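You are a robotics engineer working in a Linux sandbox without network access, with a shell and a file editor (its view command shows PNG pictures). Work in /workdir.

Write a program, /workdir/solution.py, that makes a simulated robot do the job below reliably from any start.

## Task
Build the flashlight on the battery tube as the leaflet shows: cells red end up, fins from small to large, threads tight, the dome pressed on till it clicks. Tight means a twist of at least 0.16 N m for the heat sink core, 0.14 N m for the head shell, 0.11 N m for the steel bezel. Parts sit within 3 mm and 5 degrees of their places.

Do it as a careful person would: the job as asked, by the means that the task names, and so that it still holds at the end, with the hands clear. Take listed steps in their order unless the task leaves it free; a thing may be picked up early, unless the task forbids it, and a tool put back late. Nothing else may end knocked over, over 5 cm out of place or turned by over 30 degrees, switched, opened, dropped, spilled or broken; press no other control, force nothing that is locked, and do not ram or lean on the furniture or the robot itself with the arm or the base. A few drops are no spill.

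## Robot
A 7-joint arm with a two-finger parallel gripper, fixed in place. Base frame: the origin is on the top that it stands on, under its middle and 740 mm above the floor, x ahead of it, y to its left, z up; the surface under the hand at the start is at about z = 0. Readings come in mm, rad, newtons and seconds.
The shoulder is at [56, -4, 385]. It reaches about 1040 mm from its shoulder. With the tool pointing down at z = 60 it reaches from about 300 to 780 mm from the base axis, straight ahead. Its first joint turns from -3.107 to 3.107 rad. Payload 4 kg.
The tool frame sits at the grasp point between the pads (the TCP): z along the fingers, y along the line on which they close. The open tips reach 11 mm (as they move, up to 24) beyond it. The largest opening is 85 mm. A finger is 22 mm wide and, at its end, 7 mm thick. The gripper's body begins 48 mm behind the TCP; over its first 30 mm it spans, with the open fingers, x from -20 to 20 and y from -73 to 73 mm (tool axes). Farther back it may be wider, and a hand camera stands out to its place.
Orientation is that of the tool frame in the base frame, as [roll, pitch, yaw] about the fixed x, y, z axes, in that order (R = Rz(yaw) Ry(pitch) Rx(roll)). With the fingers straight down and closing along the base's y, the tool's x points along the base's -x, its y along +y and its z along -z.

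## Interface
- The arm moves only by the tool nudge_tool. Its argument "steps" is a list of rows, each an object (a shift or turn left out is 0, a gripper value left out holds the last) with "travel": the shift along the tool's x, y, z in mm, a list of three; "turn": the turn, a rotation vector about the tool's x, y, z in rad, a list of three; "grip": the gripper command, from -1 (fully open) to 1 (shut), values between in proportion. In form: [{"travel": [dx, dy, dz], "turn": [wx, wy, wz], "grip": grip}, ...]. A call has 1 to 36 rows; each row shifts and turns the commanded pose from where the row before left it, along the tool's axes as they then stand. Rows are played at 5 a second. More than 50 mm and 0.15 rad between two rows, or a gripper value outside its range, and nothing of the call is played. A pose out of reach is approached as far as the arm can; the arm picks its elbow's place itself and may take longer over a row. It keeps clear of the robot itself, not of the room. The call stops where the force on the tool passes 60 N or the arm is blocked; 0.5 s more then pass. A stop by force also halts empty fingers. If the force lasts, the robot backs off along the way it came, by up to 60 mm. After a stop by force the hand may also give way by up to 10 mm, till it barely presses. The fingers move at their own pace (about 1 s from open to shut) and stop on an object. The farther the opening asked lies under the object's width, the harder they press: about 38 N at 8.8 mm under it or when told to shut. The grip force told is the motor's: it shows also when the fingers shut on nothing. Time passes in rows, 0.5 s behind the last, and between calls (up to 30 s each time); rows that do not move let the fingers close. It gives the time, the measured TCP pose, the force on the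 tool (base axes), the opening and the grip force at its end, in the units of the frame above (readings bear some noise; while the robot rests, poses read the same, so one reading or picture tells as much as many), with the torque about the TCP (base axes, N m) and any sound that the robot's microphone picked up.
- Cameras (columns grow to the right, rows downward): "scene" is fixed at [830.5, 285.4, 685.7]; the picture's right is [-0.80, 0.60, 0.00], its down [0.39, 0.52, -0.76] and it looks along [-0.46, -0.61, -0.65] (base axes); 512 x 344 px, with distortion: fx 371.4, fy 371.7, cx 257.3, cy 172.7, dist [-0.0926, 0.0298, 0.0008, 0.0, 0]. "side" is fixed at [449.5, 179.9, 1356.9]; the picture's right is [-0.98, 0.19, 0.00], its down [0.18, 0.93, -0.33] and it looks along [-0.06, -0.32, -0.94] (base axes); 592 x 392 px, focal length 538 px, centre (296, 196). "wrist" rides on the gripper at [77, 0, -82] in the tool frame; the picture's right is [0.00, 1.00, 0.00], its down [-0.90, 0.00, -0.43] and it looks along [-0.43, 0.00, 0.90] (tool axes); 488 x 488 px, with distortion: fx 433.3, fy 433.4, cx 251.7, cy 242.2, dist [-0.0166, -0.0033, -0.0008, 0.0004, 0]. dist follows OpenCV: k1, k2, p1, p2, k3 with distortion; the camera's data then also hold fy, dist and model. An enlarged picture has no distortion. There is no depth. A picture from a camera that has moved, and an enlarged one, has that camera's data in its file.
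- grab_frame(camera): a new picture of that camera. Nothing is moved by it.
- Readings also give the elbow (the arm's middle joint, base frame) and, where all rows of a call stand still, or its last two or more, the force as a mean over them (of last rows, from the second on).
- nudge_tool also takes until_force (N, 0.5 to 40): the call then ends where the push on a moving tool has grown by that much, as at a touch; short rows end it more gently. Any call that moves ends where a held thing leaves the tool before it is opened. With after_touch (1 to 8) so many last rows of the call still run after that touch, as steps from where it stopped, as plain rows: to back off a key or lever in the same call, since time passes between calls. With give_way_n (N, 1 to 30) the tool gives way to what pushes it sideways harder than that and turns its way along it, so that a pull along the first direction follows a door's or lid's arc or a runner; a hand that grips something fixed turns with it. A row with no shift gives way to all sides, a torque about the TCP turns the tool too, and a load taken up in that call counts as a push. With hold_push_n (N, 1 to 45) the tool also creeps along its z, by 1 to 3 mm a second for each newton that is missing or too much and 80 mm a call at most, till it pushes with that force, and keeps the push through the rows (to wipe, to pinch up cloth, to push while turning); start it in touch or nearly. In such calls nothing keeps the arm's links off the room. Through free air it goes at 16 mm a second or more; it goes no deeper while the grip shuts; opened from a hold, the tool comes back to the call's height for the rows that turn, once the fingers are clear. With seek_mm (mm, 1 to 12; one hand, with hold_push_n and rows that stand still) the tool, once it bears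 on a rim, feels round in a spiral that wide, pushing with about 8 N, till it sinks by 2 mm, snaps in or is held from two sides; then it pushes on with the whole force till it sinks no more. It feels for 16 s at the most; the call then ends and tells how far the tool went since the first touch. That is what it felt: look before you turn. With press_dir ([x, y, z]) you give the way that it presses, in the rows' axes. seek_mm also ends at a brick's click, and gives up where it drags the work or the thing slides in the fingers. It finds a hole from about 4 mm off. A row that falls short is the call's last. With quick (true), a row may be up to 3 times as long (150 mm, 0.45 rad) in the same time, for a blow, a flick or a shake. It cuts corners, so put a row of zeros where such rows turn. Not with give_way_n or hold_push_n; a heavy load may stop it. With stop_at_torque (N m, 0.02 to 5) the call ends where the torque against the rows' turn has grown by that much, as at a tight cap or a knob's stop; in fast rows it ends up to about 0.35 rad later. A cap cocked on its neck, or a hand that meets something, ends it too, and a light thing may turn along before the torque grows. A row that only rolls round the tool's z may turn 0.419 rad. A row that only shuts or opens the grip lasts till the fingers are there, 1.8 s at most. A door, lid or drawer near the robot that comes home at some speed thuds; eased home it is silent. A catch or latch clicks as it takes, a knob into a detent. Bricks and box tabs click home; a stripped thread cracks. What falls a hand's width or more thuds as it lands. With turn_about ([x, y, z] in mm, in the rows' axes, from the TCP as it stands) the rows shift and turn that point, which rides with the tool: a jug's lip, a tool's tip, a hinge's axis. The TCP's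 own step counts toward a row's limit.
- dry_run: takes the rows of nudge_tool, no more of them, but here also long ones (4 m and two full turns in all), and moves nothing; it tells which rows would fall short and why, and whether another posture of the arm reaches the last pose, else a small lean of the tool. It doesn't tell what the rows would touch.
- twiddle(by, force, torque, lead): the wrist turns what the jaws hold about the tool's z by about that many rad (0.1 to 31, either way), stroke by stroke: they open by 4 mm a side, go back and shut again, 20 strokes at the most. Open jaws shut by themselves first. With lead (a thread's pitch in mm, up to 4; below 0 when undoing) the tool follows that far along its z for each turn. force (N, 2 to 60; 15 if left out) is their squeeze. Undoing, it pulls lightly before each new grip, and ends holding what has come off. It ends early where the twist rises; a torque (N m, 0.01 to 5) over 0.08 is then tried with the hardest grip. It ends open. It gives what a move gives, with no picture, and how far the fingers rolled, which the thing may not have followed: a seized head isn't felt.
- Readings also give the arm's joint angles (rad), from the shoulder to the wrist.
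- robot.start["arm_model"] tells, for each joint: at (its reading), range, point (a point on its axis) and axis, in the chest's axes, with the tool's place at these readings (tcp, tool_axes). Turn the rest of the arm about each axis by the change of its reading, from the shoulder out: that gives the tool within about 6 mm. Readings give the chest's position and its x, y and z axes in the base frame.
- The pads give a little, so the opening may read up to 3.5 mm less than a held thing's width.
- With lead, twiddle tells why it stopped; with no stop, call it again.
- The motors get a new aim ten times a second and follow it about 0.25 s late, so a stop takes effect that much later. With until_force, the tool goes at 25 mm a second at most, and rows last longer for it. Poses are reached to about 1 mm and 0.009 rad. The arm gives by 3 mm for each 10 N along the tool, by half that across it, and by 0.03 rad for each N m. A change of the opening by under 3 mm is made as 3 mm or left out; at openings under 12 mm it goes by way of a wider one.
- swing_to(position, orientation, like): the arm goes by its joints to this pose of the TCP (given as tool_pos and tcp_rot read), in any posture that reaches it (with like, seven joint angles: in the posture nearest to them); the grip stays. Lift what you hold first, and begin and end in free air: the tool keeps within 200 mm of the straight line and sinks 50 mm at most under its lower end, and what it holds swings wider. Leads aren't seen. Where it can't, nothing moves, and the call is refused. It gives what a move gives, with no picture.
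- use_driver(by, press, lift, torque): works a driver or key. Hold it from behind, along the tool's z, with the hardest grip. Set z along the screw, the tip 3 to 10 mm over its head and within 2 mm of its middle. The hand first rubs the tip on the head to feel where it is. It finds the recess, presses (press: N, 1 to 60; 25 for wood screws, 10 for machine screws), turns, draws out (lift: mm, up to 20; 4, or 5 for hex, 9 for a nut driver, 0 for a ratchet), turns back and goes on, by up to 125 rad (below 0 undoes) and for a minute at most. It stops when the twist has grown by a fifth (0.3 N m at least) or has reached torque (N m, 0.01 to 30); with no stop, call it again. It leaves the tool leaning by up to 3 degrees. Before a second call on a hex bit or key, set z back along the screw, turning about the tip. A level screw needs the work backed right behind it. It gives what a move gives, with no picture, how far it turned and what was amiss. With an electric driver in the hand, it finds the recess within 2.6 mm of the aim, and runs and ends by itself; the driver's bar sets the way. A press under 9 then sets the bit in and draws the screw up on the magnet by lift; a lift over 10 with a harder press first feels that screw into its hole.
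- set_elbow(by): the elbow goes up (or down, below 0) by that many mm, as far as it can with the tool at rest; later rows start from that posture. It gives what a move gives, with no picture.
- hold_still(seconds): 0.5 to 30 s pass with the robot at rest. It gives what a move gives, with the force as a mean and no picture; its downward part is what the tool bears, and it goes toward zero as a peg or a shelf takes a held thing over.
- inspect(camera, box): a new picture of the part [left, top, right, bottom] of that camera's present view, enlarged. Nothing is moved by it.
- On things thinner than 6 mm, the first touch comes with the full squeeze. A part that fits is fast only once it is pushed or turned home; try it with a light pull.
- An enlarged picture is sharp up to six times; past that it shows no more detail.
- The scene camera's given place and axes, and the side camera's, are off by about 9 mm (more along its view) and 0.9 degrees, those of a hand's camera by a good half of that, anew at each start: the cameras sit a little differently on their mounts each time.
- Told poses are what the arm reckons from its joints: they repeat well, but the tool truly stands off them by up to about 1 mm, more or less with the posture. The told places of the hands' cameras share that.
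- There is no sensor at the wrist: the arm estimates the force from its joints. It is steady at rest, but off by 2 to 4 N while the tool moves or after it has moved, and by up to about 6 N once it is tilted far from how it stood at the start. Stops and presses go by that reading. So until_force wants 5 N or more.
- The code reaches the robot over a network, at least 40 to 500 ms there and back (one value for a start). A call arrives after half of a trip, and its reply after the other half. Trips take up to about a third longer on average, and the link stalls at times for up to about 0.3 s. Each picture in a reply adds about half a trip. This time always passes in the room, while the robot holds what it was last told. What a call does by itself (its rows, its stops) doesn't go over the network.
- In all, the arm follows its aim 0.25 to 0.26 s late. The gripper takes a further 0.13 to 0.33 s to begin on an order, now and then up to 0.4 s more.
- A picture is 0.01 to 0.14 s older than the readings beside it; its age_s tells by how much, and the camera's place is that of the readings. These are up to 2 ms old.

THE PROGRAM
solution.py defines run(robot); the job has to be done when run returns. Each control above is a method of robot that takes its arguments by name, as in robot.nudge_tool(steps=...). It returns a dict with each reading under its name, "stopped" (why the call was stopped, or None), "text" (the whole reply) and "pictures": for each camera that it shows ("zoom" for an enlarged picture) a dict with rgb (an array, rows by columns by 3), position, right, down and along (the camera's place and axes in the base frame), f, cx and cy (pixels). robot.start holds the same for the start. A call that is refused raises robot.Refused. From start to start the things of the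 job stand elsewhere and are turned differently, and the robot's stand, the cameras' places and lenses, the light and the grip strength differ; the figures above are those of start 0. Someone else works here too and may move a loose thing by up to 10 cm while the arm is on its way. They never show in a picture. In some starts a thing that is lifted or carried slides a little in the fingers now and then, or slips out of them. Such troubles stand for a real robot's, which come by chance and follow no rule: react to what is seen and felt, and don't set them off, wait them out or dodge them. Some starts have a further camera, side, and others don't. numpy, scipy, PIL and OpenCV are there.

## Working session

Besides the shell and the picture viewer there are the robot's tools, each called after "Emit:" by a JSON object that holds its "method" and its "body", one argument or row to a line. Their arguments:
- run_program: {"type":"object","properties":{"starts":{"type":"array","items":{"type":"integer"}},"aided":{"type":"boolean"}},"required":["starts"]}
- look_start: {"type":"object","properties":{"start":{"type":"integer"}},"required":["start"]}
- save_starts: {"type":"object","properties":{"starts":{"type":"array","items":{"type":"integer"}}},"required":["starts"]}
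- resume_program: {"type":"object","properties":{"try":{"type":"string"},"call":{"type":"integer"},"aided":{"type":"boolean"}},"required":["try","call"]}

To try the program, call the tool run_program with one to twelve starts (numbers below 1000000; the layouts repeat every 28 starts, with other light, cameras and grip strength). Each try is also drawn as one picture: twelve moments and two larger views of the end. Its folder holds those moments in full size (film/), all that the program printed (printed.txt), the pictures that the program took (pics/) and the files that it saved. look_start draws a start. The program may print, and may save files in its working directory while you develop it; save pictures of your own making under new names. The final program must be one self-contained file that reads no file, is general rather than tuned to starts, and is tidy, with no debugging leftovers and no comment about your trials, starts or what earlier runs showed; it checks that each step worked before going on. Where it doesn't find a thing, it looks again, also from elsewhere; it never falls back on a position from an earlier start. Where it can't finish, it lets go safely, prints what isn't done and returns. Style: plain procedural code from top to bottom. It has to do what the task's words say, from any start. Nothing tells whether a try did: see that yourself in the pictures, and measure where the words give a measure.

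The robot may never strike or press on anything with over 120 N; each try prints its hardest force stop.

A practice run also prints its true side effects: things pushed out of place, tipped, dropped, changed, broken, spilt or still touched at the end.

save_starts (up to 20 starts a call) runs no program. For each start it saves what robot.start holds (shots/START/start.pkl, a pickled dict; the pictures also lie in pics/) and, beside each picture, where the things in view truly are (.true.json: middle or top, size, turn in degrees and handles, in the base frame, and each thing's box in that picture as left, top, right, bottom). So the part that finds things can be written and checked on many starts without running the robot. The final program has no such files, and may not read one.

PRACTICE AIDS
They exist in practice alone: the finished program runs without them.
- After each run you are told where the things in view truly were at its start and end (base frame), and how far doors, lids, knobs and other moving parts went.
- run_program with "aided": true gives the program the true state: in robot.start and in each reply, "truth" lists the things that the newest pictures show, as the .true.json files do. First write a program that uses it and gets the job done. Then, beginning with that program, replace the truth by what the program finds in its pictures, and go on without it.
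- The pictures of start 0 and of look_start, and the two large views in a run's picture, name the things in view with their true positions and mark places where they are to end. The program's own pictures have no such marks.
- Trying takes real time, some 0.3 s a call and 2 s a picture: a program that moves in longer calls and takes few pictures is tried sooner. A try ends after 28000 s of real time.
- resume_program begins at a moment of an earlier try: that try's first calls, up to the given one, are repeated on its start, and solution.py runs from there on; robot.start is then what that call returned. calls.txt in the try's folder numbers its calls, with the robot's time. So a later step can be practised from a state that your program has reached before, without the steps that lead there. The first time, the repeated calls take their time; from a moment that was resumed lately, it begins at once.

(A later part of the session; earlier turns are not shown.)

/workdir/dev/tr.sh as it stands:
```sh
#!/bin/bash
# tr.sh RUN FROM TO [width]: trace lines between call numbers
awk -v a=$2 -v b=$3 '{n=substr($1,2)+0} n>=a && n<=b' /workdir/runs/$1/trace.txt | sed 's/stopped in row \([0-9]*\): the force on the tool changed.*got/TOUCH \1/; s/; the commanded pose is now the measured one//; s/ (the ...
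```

Emit:
{"method": "run_program", "body": {
  "starts": [84,85,87,88,90,91,92,93,94,95,96,98]
}}

```text
start 84: the program ran to its end; ended at 1277 s after 581 calls; force stops 0; side effects: none; picture: runs/057_start84/film.png
truly, at the start (base frame, mm): yellow cell middle [406.0, -414.0, 38.0], turned -177.0 degrees; yellow cell middle [358.0, -417.0, 38.0], turned -137.0 degrees; yellow cell middle [270.0, -89.0, 33.0], turned -133.0 degrees; driver board middle [635.0, -105.0, 7.0], turned 36.0 degrees; dimmer ring middle [444.0, -323.0, 9.0], turned -33.0 degrees; spacer ring middle [669.0, -257.0, 17.0], turned 179.0 degrees; small copper fin middle [584.0, -337.0, 18.0], turned 179.0 degrees; spacer ring middle [668.0, -339.0, 17.0], turned 179.0 degrees; medium copper fin middle [583.0, -419.0, 18.0], turned 179.0 degrees; spacer ring middle [667.0, -421.0, 17.0], turned 179.0 degrees; large copper fin middle [585.0, -255.0, 18.0], turned 179.0 degrees; led pill middle [367.0, -155.0, 7.0], turned 94.0 degrees; centring ring middle [219.0, -333.0, 17.0], turned -180.0 degrees; reflector middle [30.0, -422.0, 22.0], turned 156.0 degrees; glow gasket middle [135.0, -333.0, 15.0], turned -180.0 degrees; domed lens middle [135.0, -251.0, 19.0], turned -180.0 degrees
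truly, at the end (base frame, mm): yellow cell middle [339.0, -273.0, 49.0], turned 178.0 degrees; yellow cell middle [355.0, -263.0, 49.0], turned -95.0 degrees; yellow cell middle [356.0, -283.0, 49.0], turned -160.0 degrees; driver board middle [351.0, -273.0, 88.0], turned 2.0 degrees; dimmer ring middle [350.0, -273.0, 95.0], turned -45.0 degrees; spacer ring middle [350.0, -273.0, 102.0], turned 152.0 degrees; small copper fin middle [351.0, -273.0, 109.0], turned 164.0 degrees; spacer ring middle [350.0, -273.0, 115.0], turned 159.0 degrees; medium copper fin middle [350.0, -273.0, 122.0], turned -176.0 degrees; spacer ring middle [351.0, -273.0, 128.0], turned 165.0 degrees; large copper fin middle [351.0, -273.0, 135.0], turned 156.0 degrees; led pill middle [350.0, -273.0, 150.0], turned 68.0 degrees; centring ring middle [350.0, -273.0, 157.0], turned -155.0 degrees; reflector middle [350.0, -272.0, 170.0], turned -149.0 degrees; glow gasket middle [351.0, -273.0, 187.0], turned 3.0 degrees; domed lens middle [350.0, -272.0, 193.0], turned -164.0 degrees
[581 1277s] DONE

start 85: the program ran to its end; ended at 1642 s after 773 calls; force stops 0; side effects: none; picture: runs/057_start85/film.png
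truly, at the start (base frame, mm): yellow cell middle [455.0, -366.0, 33.0], turned -74.0 degrees; yellow cell middle [364.0, -356.0, 33.0], turned 27.0 degrees; yellow cell middle [149.0, -396.0, 33.0], turned -124.0 degrees; driver board middle [207.0, -57.0, 7.0], turned 68.0 degrees; dimmer ring middle [518.0, -337.0, 11.0], turned -79.0 degrees; spacer ring middle [699.0, -151.0, 17.0], turned 180.0 degrees; small copper fin middle [615.0, -233.0, 18.0], turned -180.0 degrees; spacer ring middle [699.0, -233.0, 17.0], turned 180.0 degrees; medium copper fin middle [615.0, -315.0, 18.0], turned -180.0 degrees; spacer ring middle [699.0, -315.0, 17.0], turned 180.0 degrees; large copper fin middle [615.0, -151.0, 18.0], turned -180.0 degrees; led pill middle [520.0, -10.0, 7.0], turned -42.0 degrees; centring ring middle [269.0, -233.0, 17.0], turned -180.0 degrees; reflector middle [358.0, -35.0, 16.0], turned 38.0 degrees; glow gasket middle [185.0, -233.0, 15.0], turned -180.0 degrees; domed lens middle [185.0, -151.0, 19.0], turned -180.0 degrees
truly, at the end (base frame, mm): yellow cell middle [389.0, -173.0, 49.0], turned 95.0 degrees; yellow cell middle [406.0, -162.0, 49.0], turned 54.0 degrees; yellow cell middle [406.0, -183.0, 49.0], turned -72.0 degrees; driver board middle [400.0, -173.0, 88.0], turned 53.0 degrees; dimmer ring middle [400.0, -173.0, 95.0], turned -78.0 degrees; spacer ring middle [400.0, -173.0, 102.0], turned 162.0 degrees; small copper fin middle [400.0, -173.0, 109.0], turned 169.0 degrees; spacer ring middle [400.0, -173.0, 115.0], turned 166.0 degrees; medium copper fin middle [400.0, -173.0, 122.0], turned 176.0 degrees; spacer ring middle [400.0, -173.0, 128.0], turned 172.0 degrees; large copper fin middle [400.0, -173.0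, 135.0], turned 163.0 degrees; led pill middle [400.0, -173.0, 150.0], turned -73.0 degrees; reflector middle [400.0, -173.0, 170.0], turned 12.0 degrees; glow gasket middle [400.0, -173.0, 187.0], turned 33.0 degrees; domed lens middle [400.0, -173.0, 193.0], turned -154.0 degrees; heat sink core middle [400.0, -173.0, 112.0], turned 175.0 degrees
[773 1642s] DONE

start 87: the program ran to its end; ended at 1357 s after 683 calls; force stops 0; side effects: none; picture: runs/057_start87/film.png
truly, at the start (base frame, mm): yellow cell middle [460.0, -253.0, 38.0], turned -169.0 degrees; yellow cell middle [474.0, -358.0, 33.0], turned 145.0 degrees; yellow cell middle [-44.0, -275.0, 33.0], turned -176.0 degrees; driver board middle [533.0, -27.0, 11.0], turned 112.0 degrees; dimmer ring middle [550.0, -128.0, 11.0], turned -97.0 degrees; spacer ring middle [734.0, -52.0, 17.0], turned -172.0 degrees; small copper fin middle [662.0, -145.0, 18.0], turned -172.0 degrees; spacer ring middle [746.0, -133.0, 17.0], turned -172.0 degrees; medium copper fin middle [674.0, -226.0, 18.0], turned -172.0 degrees; spacer ring middle [757.0, -214.0, 17.0], turned -172.0 degrees; large copper fin middle [651.0, -64.0, 18.0], turned -172.0 degrees; led pill middle [451.0, -50.0, 7.0], turned 3.0 degrees; centring ring middle [269.0, -233.0, 17.0], turned -180.0 degrees; reflector middle [366.0, 1.0, 16.0], turned -42.0 degrees; glow gasket middle [185.0, -233.0, 15.0], turned -180.0 degrees; domed lens middle [185.0, -151.0, 19.0], turned -180.0 degrees
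truly, at the end (base frame, mm): yellow cell middle [406.0, -163.0, 49.0], turned 161.0 degrees; yellow cell middle [406.0, -183.0, 49.0], turned 155.0 degrees; yellow cell middle [389.0, -173.0, 49.0], turned -85.0 degrees; driver board middle [400.0, -173.0, 88.0], turned 12.0 degrees; dimmer ring middle [400.0, -173.0, 95.0], turned -114.0 degrees; spacer ring middle [400.0, -173.0, 128.0], turned 163.0 degrees; small copper fin middle [401.0, -173.0, 109.0], turned 171.0 degrees; spacer ring middle [401.0, -173.0, 115.0], turned 169.0 degrees; medium copper fin middle [400.0, -173.0, 122.0], turned 177.0 degrees; spacer ring middle [400.0, -173.0, 102.0], turned 170.0 degrees; large copper fin middle [400.0, -173.0, 135.0], turned 69.0 degrees; led pill middle [401.0, -173.0, 150.0], turned -22.0 degrees; centring ring middle [401.0, -173.0, 157.0], turned -154.0 degrees; reflector middle [400.0, -173.0, 170.0], turned -72.0 degrees; glow gasket middle [400.0, -173.0, 187.0], turned 32.0 degrees; domed lens middle [401.0, -173.0, 193.0], turned -153.0 degrees
[683 1357s] DONE

start 88: the program ran to its end; ended at 1649 s after 675 calls; force stops 0; side effects: none; picture: runs/057_start88/film.png
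truly, at the start (base frame, mm): yellow cell middle [448.0, -347.0, 38.0], turned 179.0 degrees; yellow cell middle [364.0, -401.0, 19.0], turned -153.0 degrees; yellow cell middle [147.0, -466.0, 33.0], turned 124.0 degrees; driver board middle [527.0, -183.0, 13.0], turned -76.0 degrees; dimmer ring middle [589.0, -103.0, 5.0], turned -85.0 degrees; spacer ring middle [699.0, -201.0, 17.0], turned -180.0 degrees; small copper fin middle [615.0, -283.0, 18.0], turned -180.0 degrees; spacer ring middle [699.0, -283.0, 17.0], turned -180.0 degrees; medium copper fin middle [615.0, -365.0, 18.0], turned -180.0 degrees; spacer ring middle [699.0, -365.0, 17.0], turned -180.0 degrees; large copper fin middle [615.0, -201.0, 18.0], turned -180.0 degrees; led pill middle [127.0, -342.0, 13.0], turned -159.0 degrees; centring ring middle [269.0, -283.0, 17.0], turned -180.0 degrees; reflector middle [289.0, -203.0, 22.0], turned 169.0 degrees; glow gasket middle [185.0, -283.0, 15.0], turned -180.0 degrees; domed lens middle [185.0, -201.0, 19.0], turned -180.0 degrees
truly, at the end (base frame, mm): yellow cell middle [406.0, -213.0, 49.0], turned 158.0 degrees; yellow cell middle [407.0, -233.0, 49.0], turned 25.0 degrees; yellow cell middle [389.0, -223.0, 49.0], turned 178.0 degrees; driver board middle [401.0, -223.0, 88.0], turned -116.0 degrees; dimmer ring middle [401.0, -223.0, 95.0], turned -106.0 degrees; spacer ring middle [401.0, -223.0, 115.0], turned 165.0 degrees; small copper fin middle [401.0, -223.0, 109.0], turned 174.0 degrees; spacer ring middle [400.0, -223.0, 102.0], turned 171.0 degrees; medium copper fin middle [401.0, -223.0, 122.0], turned -165.0 degrees; spacer ring middle [400.0, -223.0, 128.0], turned 176.0 degrees; large copper fin middle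 [401.0, -223.0, 135.0], turned 167.0 degrees; led pill middle [401.0, -223.0, 150.0], turned -105.0 degrees; reflector middle [400.0, -223.0, 170.0], turned -112.0 degrees; glow gasket middle [401.0, -223.0, 187.0], turned -31.0 degrees; domed lens middle [401.0, -223.0, 193.0], turned -149.0 degrees; heat sink core middle [400.0, -223.0, 112.0], turned 63.0 degrees
[675 1649s] DONE

start 90: the program ran to its end; ended at 1168 s after 561 calls; force stops 0; side effects: none; picture: runs/057_start90/film.png
truly, at the start (base frame, mm): yellow cell middle [397.0, -436.0, 38.0], turned 171.0 degrees; yellow cell middle [350.0, -429.0, 38.0], turned -149.0 degrees; yellow cell middle [298.0, -369.0, 33.0], turned -111.0 degrees; driver board middle [373.0, -129.0, 7.0], turned 153.0 degrees; dimmer ring middle [474.0, -259.0, 11.0], turned -174.0 degrees; spacer ring middle [661.0, -248.0, 17.0], turned -179.0 degrees; small copper fin middle [578.0, -331.0, 18.0], turned -179.0 degrees; spacer ring middle [662.0, -330.0, 17.0], turned -179.0 degrees; medium copper fin middle [579.0, -413.0, 18.0], turned -179.0 degrees; spacer ring middle [663.0, -412.0, 17.0], turned -179.0 degrees; large copper fin middle [577.0, -249.0, 18.0], turned -179.0 degrees; led pill middle [152.0, -404.0, 13.0], turned -64.0 degrees; centring ring middle [219.0, -333.0, 17.0], turned -180.0 degrees; reflector middle [215.0, -134.0, 16.0], turned 145.0 degrees; glow gasket middle [135.0, -333.0, 15.0], turned -180.0 degrees; domed lens middle [135.0, -251.0, 19.0], turned -180.0 degrees
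truly, at the end (base frame, mm): yellow cell middle [356.0, -284.0, 49.0], turned 173.0 degrees; yellow cell middle [357.0, -262.0, 49.0], turned 153.0 degrees; yellow cell middle [339.0, -273.0, 49.0], turned -100.0 degrees; dimmer ring middle [350.0, -273.0, 95.0], turned 169.0 degrees; spacer ring middle [350.0, -273.0, 115.0], turned 155.0 degrees; small copper fin middle [350.0, -273.0, 109.0], turned 166.0 degrees; spacer ring middle [350.0, -273.0, 102.0], turned 162.0 degrees; medium copper fin middle [350.0, -273.0, 122.0], turned -174.0 degrees; spacer ring middle [351.0, -273.0, 128.0], turned 168.0 degrees; large copper fin middle [350.0, -273.0, 135.0], turned 159.0 degrees; led pill middle [351.0, -273.0, 150.0], turned -55.0 degrees; centring ring middle [350.0, -273.0, 157.0], turned -153.0 degrees; reflector middle [350.0, -273.0, 170.0], turned 143.0 degrees; glow gasket middle [350.0, -273.0, 187.0], turned -93.0 degrees; domed lens middle [350.0, -273.0, 193.0], turned -151.0 degrees; heat sink core middle [350.0, -273.0, 112.0], turned 15.0 degrees
[561 1168s] DONE

start 91: the program ran to its end; ended at 1203 s after 599 calls; force stops 0; side effects: none; picture: runs/057_start91/film.png
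truly, at the start (base frame, mm): yellow cell middle [396.0, -355.0, 38.0], turned -174.0 degrees; yellow cell middle [348.0, -360.0, 38.0], turned -134.0 degrees; yellow cell middle [300.0, -365.0, 38.0], turned -94.0 degrees; driver board middle [641.0, -96.0, 7.0], turned -83.0 degrees; dimmer ring middle [563.0, -111.0, 5.0], turned 47.0 degrees; spacer ring middle [649.0, -201.0, 17.0], turned 180.0 degrees; small copper fin middle [565.0, -283.0, 18.0], turned -180.0 degrees; spacer ring middle [649.0, -283.0, 17.0], turned 180.0 degrees; medium copper fin middle [565.0, -365.0, 18.0], turned -180.0 degrees; spacer ring middle [649.0, -365.0, 17.0], turned 180.0 degrees; large copper fin middle [565.0, -201.0, 18.0], turned -180.0 degrees; led pill middle [300.0, -120.0, 7.0], turned -163.0 degrees; centring ring middle [219.0, -283.0, 17.0], turned -180.0 degrees; reflector middle [241.0, -214.0, 22.0], turned 153.0 degrees; glow gasket middle [135.0, -283.0, 15.0], turned -180.0 degrees; domed lens middle [135.0, -201.0, 19.0], turned -180.0 degrees
truly, at the end (base frame, mm): yellow cell middle [357.0, -233.0, 49.0], turned 129.0 degrees; yellow cell middle [355.0, -213.0, 49.0], turned -118.0 degrees; yellow cell middle [338.0, -224.0, 49.0], turned -74.0 degrees; driver board middle [350.0, -223.0, 88.0], turned -119.0 degrees; dimmer ring middle [350.0, -223.0, 95.0], turned 28.0 degrees; spacer ring middle [350.0, -223.0, 102.0], turned 165.0 degrees; small copper fin middle [350.0, -223.0, 109.0], turned 176.0 degrees; spacer ring middle [350.0, -223.0, 115.0], turned 173.0 degrees; medium copper fin middle [349.0, -223.0, 122.0], turned -177.0 degrees; spacer ring middle [350.0, -223.0, 128.0], turned 179.0 degrees; large copper fin middle [350.0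, -223.0, 135.0], turned 169.0 degrees; led pill middle [350.0, -223.0, 150.0], turned 174.0 degrees; reflector middle [350.0, -223.0, 170.0], turned -121.0 degrees; glow gasket middle [350.0, -223.0, 187.0], turned -71.0 degrees; domed lens middle [350.0, -222.0, 193.0], turned -134.0 degrees; heat sink core middle [350.0, -223.0, 112.0], turned -157.0 degrees
[599 1203s] DONE

start 92: the program ran to its end; ended at 1310 s after 634 calls; force stops 0; side effects: none; picture: runs/057_start92/film.png
truly, at the start (base frame, mm): yellow cell middle [460.0, -253.0, 33.0], turned -79.0 degrees; yellow cell middle [384.0, -244.0, 14.0], turned 49.0 degrees; yellow cell middle [415.0, -346.0, 33.0], turned 164.0 degrees; driver board middle [668.0, 43.0, 7.0], turned 169.0 degrees; dimmer ring middle [490.0, -199.0, 11.0], turned 83.0 degrees; spacer ring middle [699.0, -151.0, 17.0], turned -180.0 degrees; small copper fin middle [615.0, -233.0, 18.0], turned -180.0 degrees; spacer ring middle [699.0, -233.0, 17.0], turned -180.0 degrees; medium copper fin middle [615.0, -315.0, 18.0], turned -180.0 degrees; spacer ring middle [699.0, -315.0, 17.0], turned -180.0 degrees; large copper fin middle [615.0, -151.0, 18.0], turned -180.0 degrees; led pill middle [101.0, -450.0, 7.0], turned -146.0 degrees; centring ring middle [269.0, -233.0, 17.0], turned -180.0 degrees; reflector middle [282.0, -334.0, 22.0], turned -144.0 degrees; glow gasket middle [185.0, -233.0, 15.0], turned -180.0 degrees; domed lens middle [185.0, -151.0, 19.0], turned -180.0 degrees
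truly, at the end (base frame, mm): yellow cell middle [388.0, -173.0, 49.0], turned -82.0 degrees; yellow cell middle [406.0, -183.0, 49.0], turned 6.0 degrees; yellow cell middle [407.0, -162.0, 49.0], turned 175.0 degrees; driver board middle [400.0, -173.0, 88.0], turned 136.0 degrees; dimmer ring middle [401.0, -173.0, 95.0], turned 75.0 degrees; spacer ring middle [400.0, -173.0, 115.0], turned 164.0 degrees; small copper fin middle [400.0, -173.0, 109.0], turned 171.0 degrees; spacer ring middle [400.0, -173.0, 102.0], turned 167.0 degrees; medium copper fin middle [400.0, -173.0, 122.0], turned -168.0 degrees; spacer ring middle [401.0, -173.0, 128.0], turned 173.0 degrees; large copper fin middle [400.0, -173.0, 135.0], turned 178.0 degrees; led pill middle [400.0, -173.0, 150.0], turned -84.0 degrees; centring ring middle [401.0, -173.0, 157.0], turned -170.0 degrees; reflector middle [400.0, -173.0, 170.0], turned -124.0 degrees; glow gasket middle [400.0, -173.0, 187.0], turned 36.0 degrees; domed lens middle [400.0, -173.0, 193.0], turned -153.0 degrees
[634 1310s] DONE

start 93: the program ran to its end; ended at 1248 s after 615 calls; force stops 0; side effects: none; picture: runs/057_start93/film.png
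truly, at the start (base frame, mm): yellow cell middle [450.0, -286.0, 38.0], turned -176.0 degrees; yellow cell middle [402.0, -290.0, 38.0], turned -136.0 degrees; yellow cell middle [354.0, -293.0, 38.0], turned -96.0 degrees; driver board middle [801.0, -232.0, 7.0], turned 65.0 degrees; dimmer ring middle [478.0, -211.0, 9.0], turned 37.0 degrees; spacer ring middle [703.0, -163.0, 17.0], turned -180.0 degrees; small copper fin middle [619.0, -245.0, 18.0], turned -180.0 degrees; spacer ring middle [703.0, -245.0, 17.0], turned -180.0 degrees; medium copper fin middle [619.0, -327.0, 18.0], turned -180.0 degrees; spacer ring middle [703.0, -327.0, 17.0], turned -180.0 degrees; large copper fin middle [619.0, -163.0, 18.0], turned -180.0 degrees; led pill middle [-19.0, -158.0, 7.0], turned 148.0 degrees; centring ring middle [269.0, -233.0, 17.0], turned 180.0 degrees; reflector middle [352.0, -363.0, 16.0], turned -1.0 degrees; glow gasket middle [185.0, -233.0, 15.0], turned 180.0 degrees; domed lens middle [185.0, -151.0, 19.0], turned 180.0 degrees
truly, at the end (base frame, mm): yellow cell middle [389.0, -173.0, 49.0], turned 156.0 degrees; yellow cell middle [407.0, -183.0, 49.0], turned -130.0 degrees; yellow cell middle [406.0, -163.0, 49.0], turned -75.0 degrees; driver board middle [401.0, -173.0, 88.0], turned 53.0 degrees; dimmer ring middle [401.0, -173.0, 95.0], turned 37.0 degrees; spacer ring middle [400.0, -173.0, 128.0], turned 165.0 degrees; small copper fin middle [400.0, -173.0, 109.0], turned 179.0 degrees; spacer ring middle [400.0, -173.0, 115.0], turned 165.0 degrees; medium copper fin middle [400.0, -173.0, 122.0], turned 177.0 degrees; spacer ring middle [399.0, -173.0, 102.0], turned 177.0 degrees; large copper fin middle [400.0, -173.0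, 135.0], turned 165.0 degrees; led pill middle [400.0, -173.0, 150.0], turned -139.0 degrees; centring ring middle [400.0, -173.0, 157.0], turned -171.0 degrees; reflector middle [400.0, -173.0, 170.0], turned 12.0 degrees; glow gasket middle [400.0, -173.0, 187.0], turned -58.0 degrees; domed lens middle [400.0, -173.0, 193.0], turned -169.0 degrees
[615 1248s] DONE

start 94: the program ran to its end; ended at 1301 s after 629 calls; force stops 0; side effects: none; picture: runs/057_start94/film.png
truly, at the start (base frame, mm): yellow cell middle [549.0, 350.0, 38.0], turned -6.0 degrees; yellow cell middle [597.0, 345.0, 38.0], turned 34.0 degrees; yellow cell middle [645.0, 401.0, 33.0], turned -20.0 degrees; driver board middle [475.0, 276.0, 13.0], turned 71.0 degrees; dimmer ring middle [488.0, 91.0, 5.0], turned -80.0 degrees; spacer ring middle [297.0, 212.0, 17.0], turned 5.0 degrees; small copper fin middle [373.0, 301.0, 18.0], turned 5.0 degrees; spacer ring middle [289.0, 294.0, 17.0], turned 5.0 degrees; medium copper fin middle [365.0, 383.0, 18.0], turned 5.0 degrees; spacer ring middle [281.0, 375.0, 17.0], turned 5.0 degrees; large copper fin middle [380.0, 220.0, 18.0], turned 5.0 degrees; led pill middle [735.0, 67.0, 7.0], turned -142.0 degrees; centring ring middle [731.0, 283.0, 17.0], turned 0.0 degrees; reflector middle [841.0, 388.0, 22.0], turned 88.0 degrees; glow gasket middle [815.0, 283.0, 15.0], turned 0.0 degrees; domed lens middle [815.0, 201.0, 19.0], turned 0.0 degrees
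truly, at the end (base frame, mm): yellow cell middle [612.0, 223.0, 49.0], turned 2.0 degrees; yellow cell middle [594.0, 233.0, 49.0], turned 27.0 degrees; yellow cell middle [595.0, 212.0, 49.0], turned -43.0 degrees; driver board middle [601.0, 223.0, 88.0], turned 56.0 degrees; dimmer ring middle [601.0, 223.0, 95.0], turned -77.0 degrees; spacer ring middle [600.0, 223.0, 128.0], turned -16.0 degrees; small copper fin middle [601.0, 223.0, 109.0], turned -19.0 degrees; spacer ring middle [600.0, 223.0, 102.0], turned -28.0 degrees; medium copper fin middle [601.0, 223.0, 122.0], turned -29.0 degrees; spacer ring middle [601.0, 223.0, 115.0], turned -29.0 degrees; large copper fin middle [601.0, 223.0, 135.0], turned -7.0 degrees; led pill middle [601.0, 223.0, 150.0], turned -119.0 degrees; centring ring middle [600.0, 223.0, 157.0], turned -6.0 degrees; reflector middle [601.0, 223.0, 170.0], turned 129.0 degrees; glow gasket middle [601.0, 223.0, 187.0], turned 172.0 degrees; domed lens middle [600.0, 223.0, 193.0], turned 5.0 degrees
[629 1300s] DONE

start 95: the program ran to its end; ended at 1282 s after 629 calls; force stops 0; side effects: none; picture: runs/057_start95/film.png
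truly, at the start (base frame, mm): yellow cell middle [433.0, -235.0, 33.0], turned 70.0 degrees; yellow cell middle [397.0, -277.0, 33.0], turned -83.0 degrees; yellow cell middle [340.0, -259.0, 33.0], turned 166.0 degrees; driver board middle [782.0, -146.0, 7.0], turned -148.0 degrees; dimmer ring middle [531.0, -245.0, 11.0], turned 135.0 degrees; spacer ring middle [699.0, -151.0, 17.0], turned 180.0 degrees; small copper fin middle [615.0, -233.0, 18.0], turned 180.0 degrees; spacer ring middle [699.0, -233.0, 17.0], turned 180.0 degrees; medium copper fin middle [615.0, -315.0, 18.0], turned 180.0 degrees; spacer ring middle [699.0, -315.0, 17.0], turned 180.0 degrees; large copper fin middle [615.0, -151.0, 18.0], turned 180.0 degrees; led pill middle [-1.0, -308.0, 7.0], turned 40.0 degrees; centring ring middle [269.0, -233.0, 17.0], turned -180.0 degrees; reflector middle [64.0, -409.0, 16.0], turned -60.0 degrees; glow gasket middle [185.0, -233.0, 15.0], turned -180.0 degrees; domed lens middle [185.0, -151.0, 19.0], turned -180.0 degrees
truly, at the end (base frame, mm): yellow cell middle [389.0, -174.0, 49.0], turned 73.0 degrees; yellow cell middle [406.0, -164.0, 49.0], turned -82.0 degrees; yellow cell middle [406.0, -184.0, 49.0], turned 174.0 degrees; driver board middle [401.0, -173.0, 88.0], turned -107.0 degrees; dimmer ring middle [401.0, -173.0, 95.0], turned 129.0 degrees; spacer ring middle [400.0, -173.0, 128.0], turned 147.0 degrees; small copper fin middle [400.0, -173.0, 109.0], turned 169.0 degrees; spacer ring middle [400.0, -173.0, 115.0], turned 166.0 degrees; medium copper fin middle [400.0, -173.0, 122.0], turned 176.0 degrees; spacer ring middle [400.0, -173.0, 102.0], turned 162.0 degrees; large copper fin middle [400.0, -173.0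, 135.0], turned 162.0 degrees; led pill middle [400.0, -173.0, 150.0], turned 113.0 degrees; centring ring middle [400.0, -173.0, 157.0], turned -157.0 degrees; reflector middle [400.0, -173.0, 170.0], turned 19.0 degrees; glow gasket middle [400.0, -173.0, 187.0], turned -144.0 degrees; domed lens middle [400.0, -173.0, 193.0], turned -155.0 degrees
[629 1282s] DONE

start 96: the program ran to its end; ended at 1282 s after 586 calls; force stops 0; side effects: none; picture: runs/057_start96/film.png
truly, at the start (base frame, mm): yellow cell middle [249.0, 489.0, 33.0], turned -29.0 degrees; yellow cell middle [526.0, 467.0, 33.0], turned -114.0 degrees; yellow cell middle [588.0, 348.0, 33.0], turned -5.0 degrees; driver board middle [155.0, 346.0, 7.0], turned -165.0 degrees; dimmer ring middle [137.0, 435.0, 5.0], turned -155.0 degrees; spacer ring middle [251.0, 251.0, 17.0], turned 0.0 degrees; small copper fin middle [335.0, 333.0, 18.0], turned 0.0 degrees; spacer ring middle [251.0, 333.0, 17.0], turned 0.0 degrees; medium copper fin middle [335.0, 415.0, 18.0], turned 0.0 degrees; spacer ring middle [251.0, 415.0, 17.0], turned 0.0 degrees; large copper fin middle [335.0, 251.0, 18.0], turned 0.0 degrees; led pill middle [421.0, 168.0, 7.0], turned -14.0 degrees; centring ring middle [681.0, 333.0, 17.0], turned 0.0 degrees; reflector middle [612.0, 67.0, 16.0], turned 179.0 degrees; glow gasket middle [765.0, 333.0, 15.0], turned 0.0 degrees; domed lens middle [765.0, 251.0, 19.0], turned 0.0 degrees
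truly, at the end (base frame, mm): yellow cell middle [562.0, 273.0, 49.0], turned -64.0 degrees; yellow cell middle [545.0, 283.0, 49.0], turned -123.0 degrees; yellow cell middle [545.0, 263.0, 49.0], turned -2.0 degrees; driver board middle [551.0, 273.0, 88.0], turned 145.0 degrees; dimmer ring middle [550.0, 273.0, 95.0], turned 163.0 degrees; spacer ring middle [550.0, 273.0, 115.0], turned -32.0 degrees; small copper fin middle [550.0, 273.0, 109.0], turned -17.0 degrees; spacer ring middle [550.0, 273.0, 102.0], turned -17.0 degrees; medium copper fin middle [550.0, 273.0, 122.0], turned -23.0 degrees; spacer ring middle [550.0, 273.0, 128.0], turned -30.0 degrees; large copper fin middle [550.0, 273.0, 135.0], turned -8.0 degrees; led pill middle [550.0, 273.0, 150.0], turned -4.0 degrees; centring ring middle [550.0, 273.0, 157.0], turned 4.0 degrees; reflector middle [550.0, 273.0, 170.0], turned -144.0 degrees; glow gasket middle [550.0, 273.0, 187.0], turned -13.0 degrees; domed lens middle [549.0, 273.0, 193.0], turned 10.0 degrees
[586 1282s] DONE

start 98: the program ran to its end; ended at 1437 s after 658 calls; force stops 0; side effects: none; picture: runs/057_start98/film.png
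truly, at the start (base frame, mm): yellow cell middle [433.0, -271.0, 33.0], turned 2.0 degrees; yellow cell middle [403.0, -330.0, 38.0], turned -143.0 degrees; yellow cell middle [348.0, -248.0, 33.0], turned 25.0 degrees; driver board middle [367.0, -89.0, 7.0], turned -137.0 degrees; dimmer ring middle [551.0, -258.0, 11.0], turned -172.0 degrees; spacer ring middle [706.0, -154.0, 17.0], turned -172.0 degrees; small copper fin middle [634.0, -246.0, 18.0], turned -172.0 degrees; spacer ring middle [717.0, -235.0, 17.0], turned -172.0 degrees; medium copper fin middle [645.0, -328.0, 18.0], turned -172.0 degrees; spacer ring middle [729.0, -316.0, 17.0], turned -172.0 degrees; large copper fin middle [622.0, -165.0, 18.0], turned -172.0 degrees; led pill middle [352.0, -11.0, 7.0], turned -2.0 degrees; centring ring middle [269.0, -233.0, 17.0], turned -180.0 degrees; reflector middle [-42.0, -231.0, 16.0], turned 125.0 degrees; glow gasket middle [185.0, -233.0, 15.0], turned -180.0 degrees; domed lens middle [185.0, -151.0, 19.0], turned -180.0 degrees
truly, at the end (base frame, mm): yellow cell middle [406.0, -183.0, 49.0], turned 4.0 degrees; yellow cell middle [407.0, -163.0, 49.0], turned 178.0 degrees; yellow cell middle [388.0, -172.0, 49.0], turned 26.0 degrees; driver board middle [400.0, -173.0, 88.0], turned -138.0 degrees; dimmer ring middle [400.0, -173.0, 95.0], turned -178.0 degrees; spacer ring middle [400.0, -173.0, 128.0], turned 168.0 degrees; small copper fin middle [400.0, -173.0, 109.0], turned 178.0 degrees; spacer ring middle [400.0, -173.0, 102.0], turned 174.0 degrees; medium copper fin middle [400.0, -173.0, 122.0], turned -174.0 degrees; spacer ring middle [400.0, -173.0, 115.0], turned -179.0 degrees; large copper fin middle [400.0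, -173.0, 135.0], turned 172.0 degrees; led pill middle [401.0, -173.0, 150.0], turned -34.0 degrees; centring ring middle [400.0, -173.0, 157.0], turned -177.0 degrees; reflector middle [400.0, -173.0, 170.0], turned -153.0 degrees; glow gasket middle [400.0, -173.0, 187.0], turned 177.0 degrees; domed lens middle [401.0, -173.0, 193.0], turned -155.0 degrees
[658 1437s] DONE
```

```bash
cd /workdir; ls runs | tail -20; cat dev/final.sh; cat dev/tq.sh
```

```text
054_start58
054_start66
054_start73
054_start77
054_start82
054_start83
055_start47
056_start77
057_start84
057_start85
057_start87
057_start88
057_start90
057_start91
057_start92
057_start93
057_start94
057_start95
057_start96
057_start98
#!/bin/bash
cd /workdir && cat src/[0-8]*.py | grep -v '^ *trace(\|^ *checkpoint(job)' | sed 's/Refused as refusal:/Refused:/' > solution.py
PYTHONDONTWRITEBYTECODE=1 python3 -c "import solution" && wc -l solution.py && grep -n "trace\|DEV\|checkpoint" solution.py
#!/bin/bash
# tq.sh RUN FROM TO [width]: only the unusual trace lines
dev/tr.sh $1 $2 $3 400 | grep -v "lined up\|\] posture\|in hand.* 0\.[6-9][0-9]* [01]\.[0-9]*$\|\] closed\|measure .* 0\.[6-9][0-9]* [01]\.[0-9]* [0-4]\.[0-9]$\|calibrate\|pockets\|heard: thud\|\] search\|\] toss\|DEV: the held\|\] fell short\|twiddle\|\] lowered\|\] press\|heard: snap" | sed 's/^\[\([0-9]*\) [0-9]*s\]/\1/; s/\[ /[/g; s/\. / /g; s/\.\]/]/g; s/ ,/,/g' | cut -c1-${4:-130}
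```

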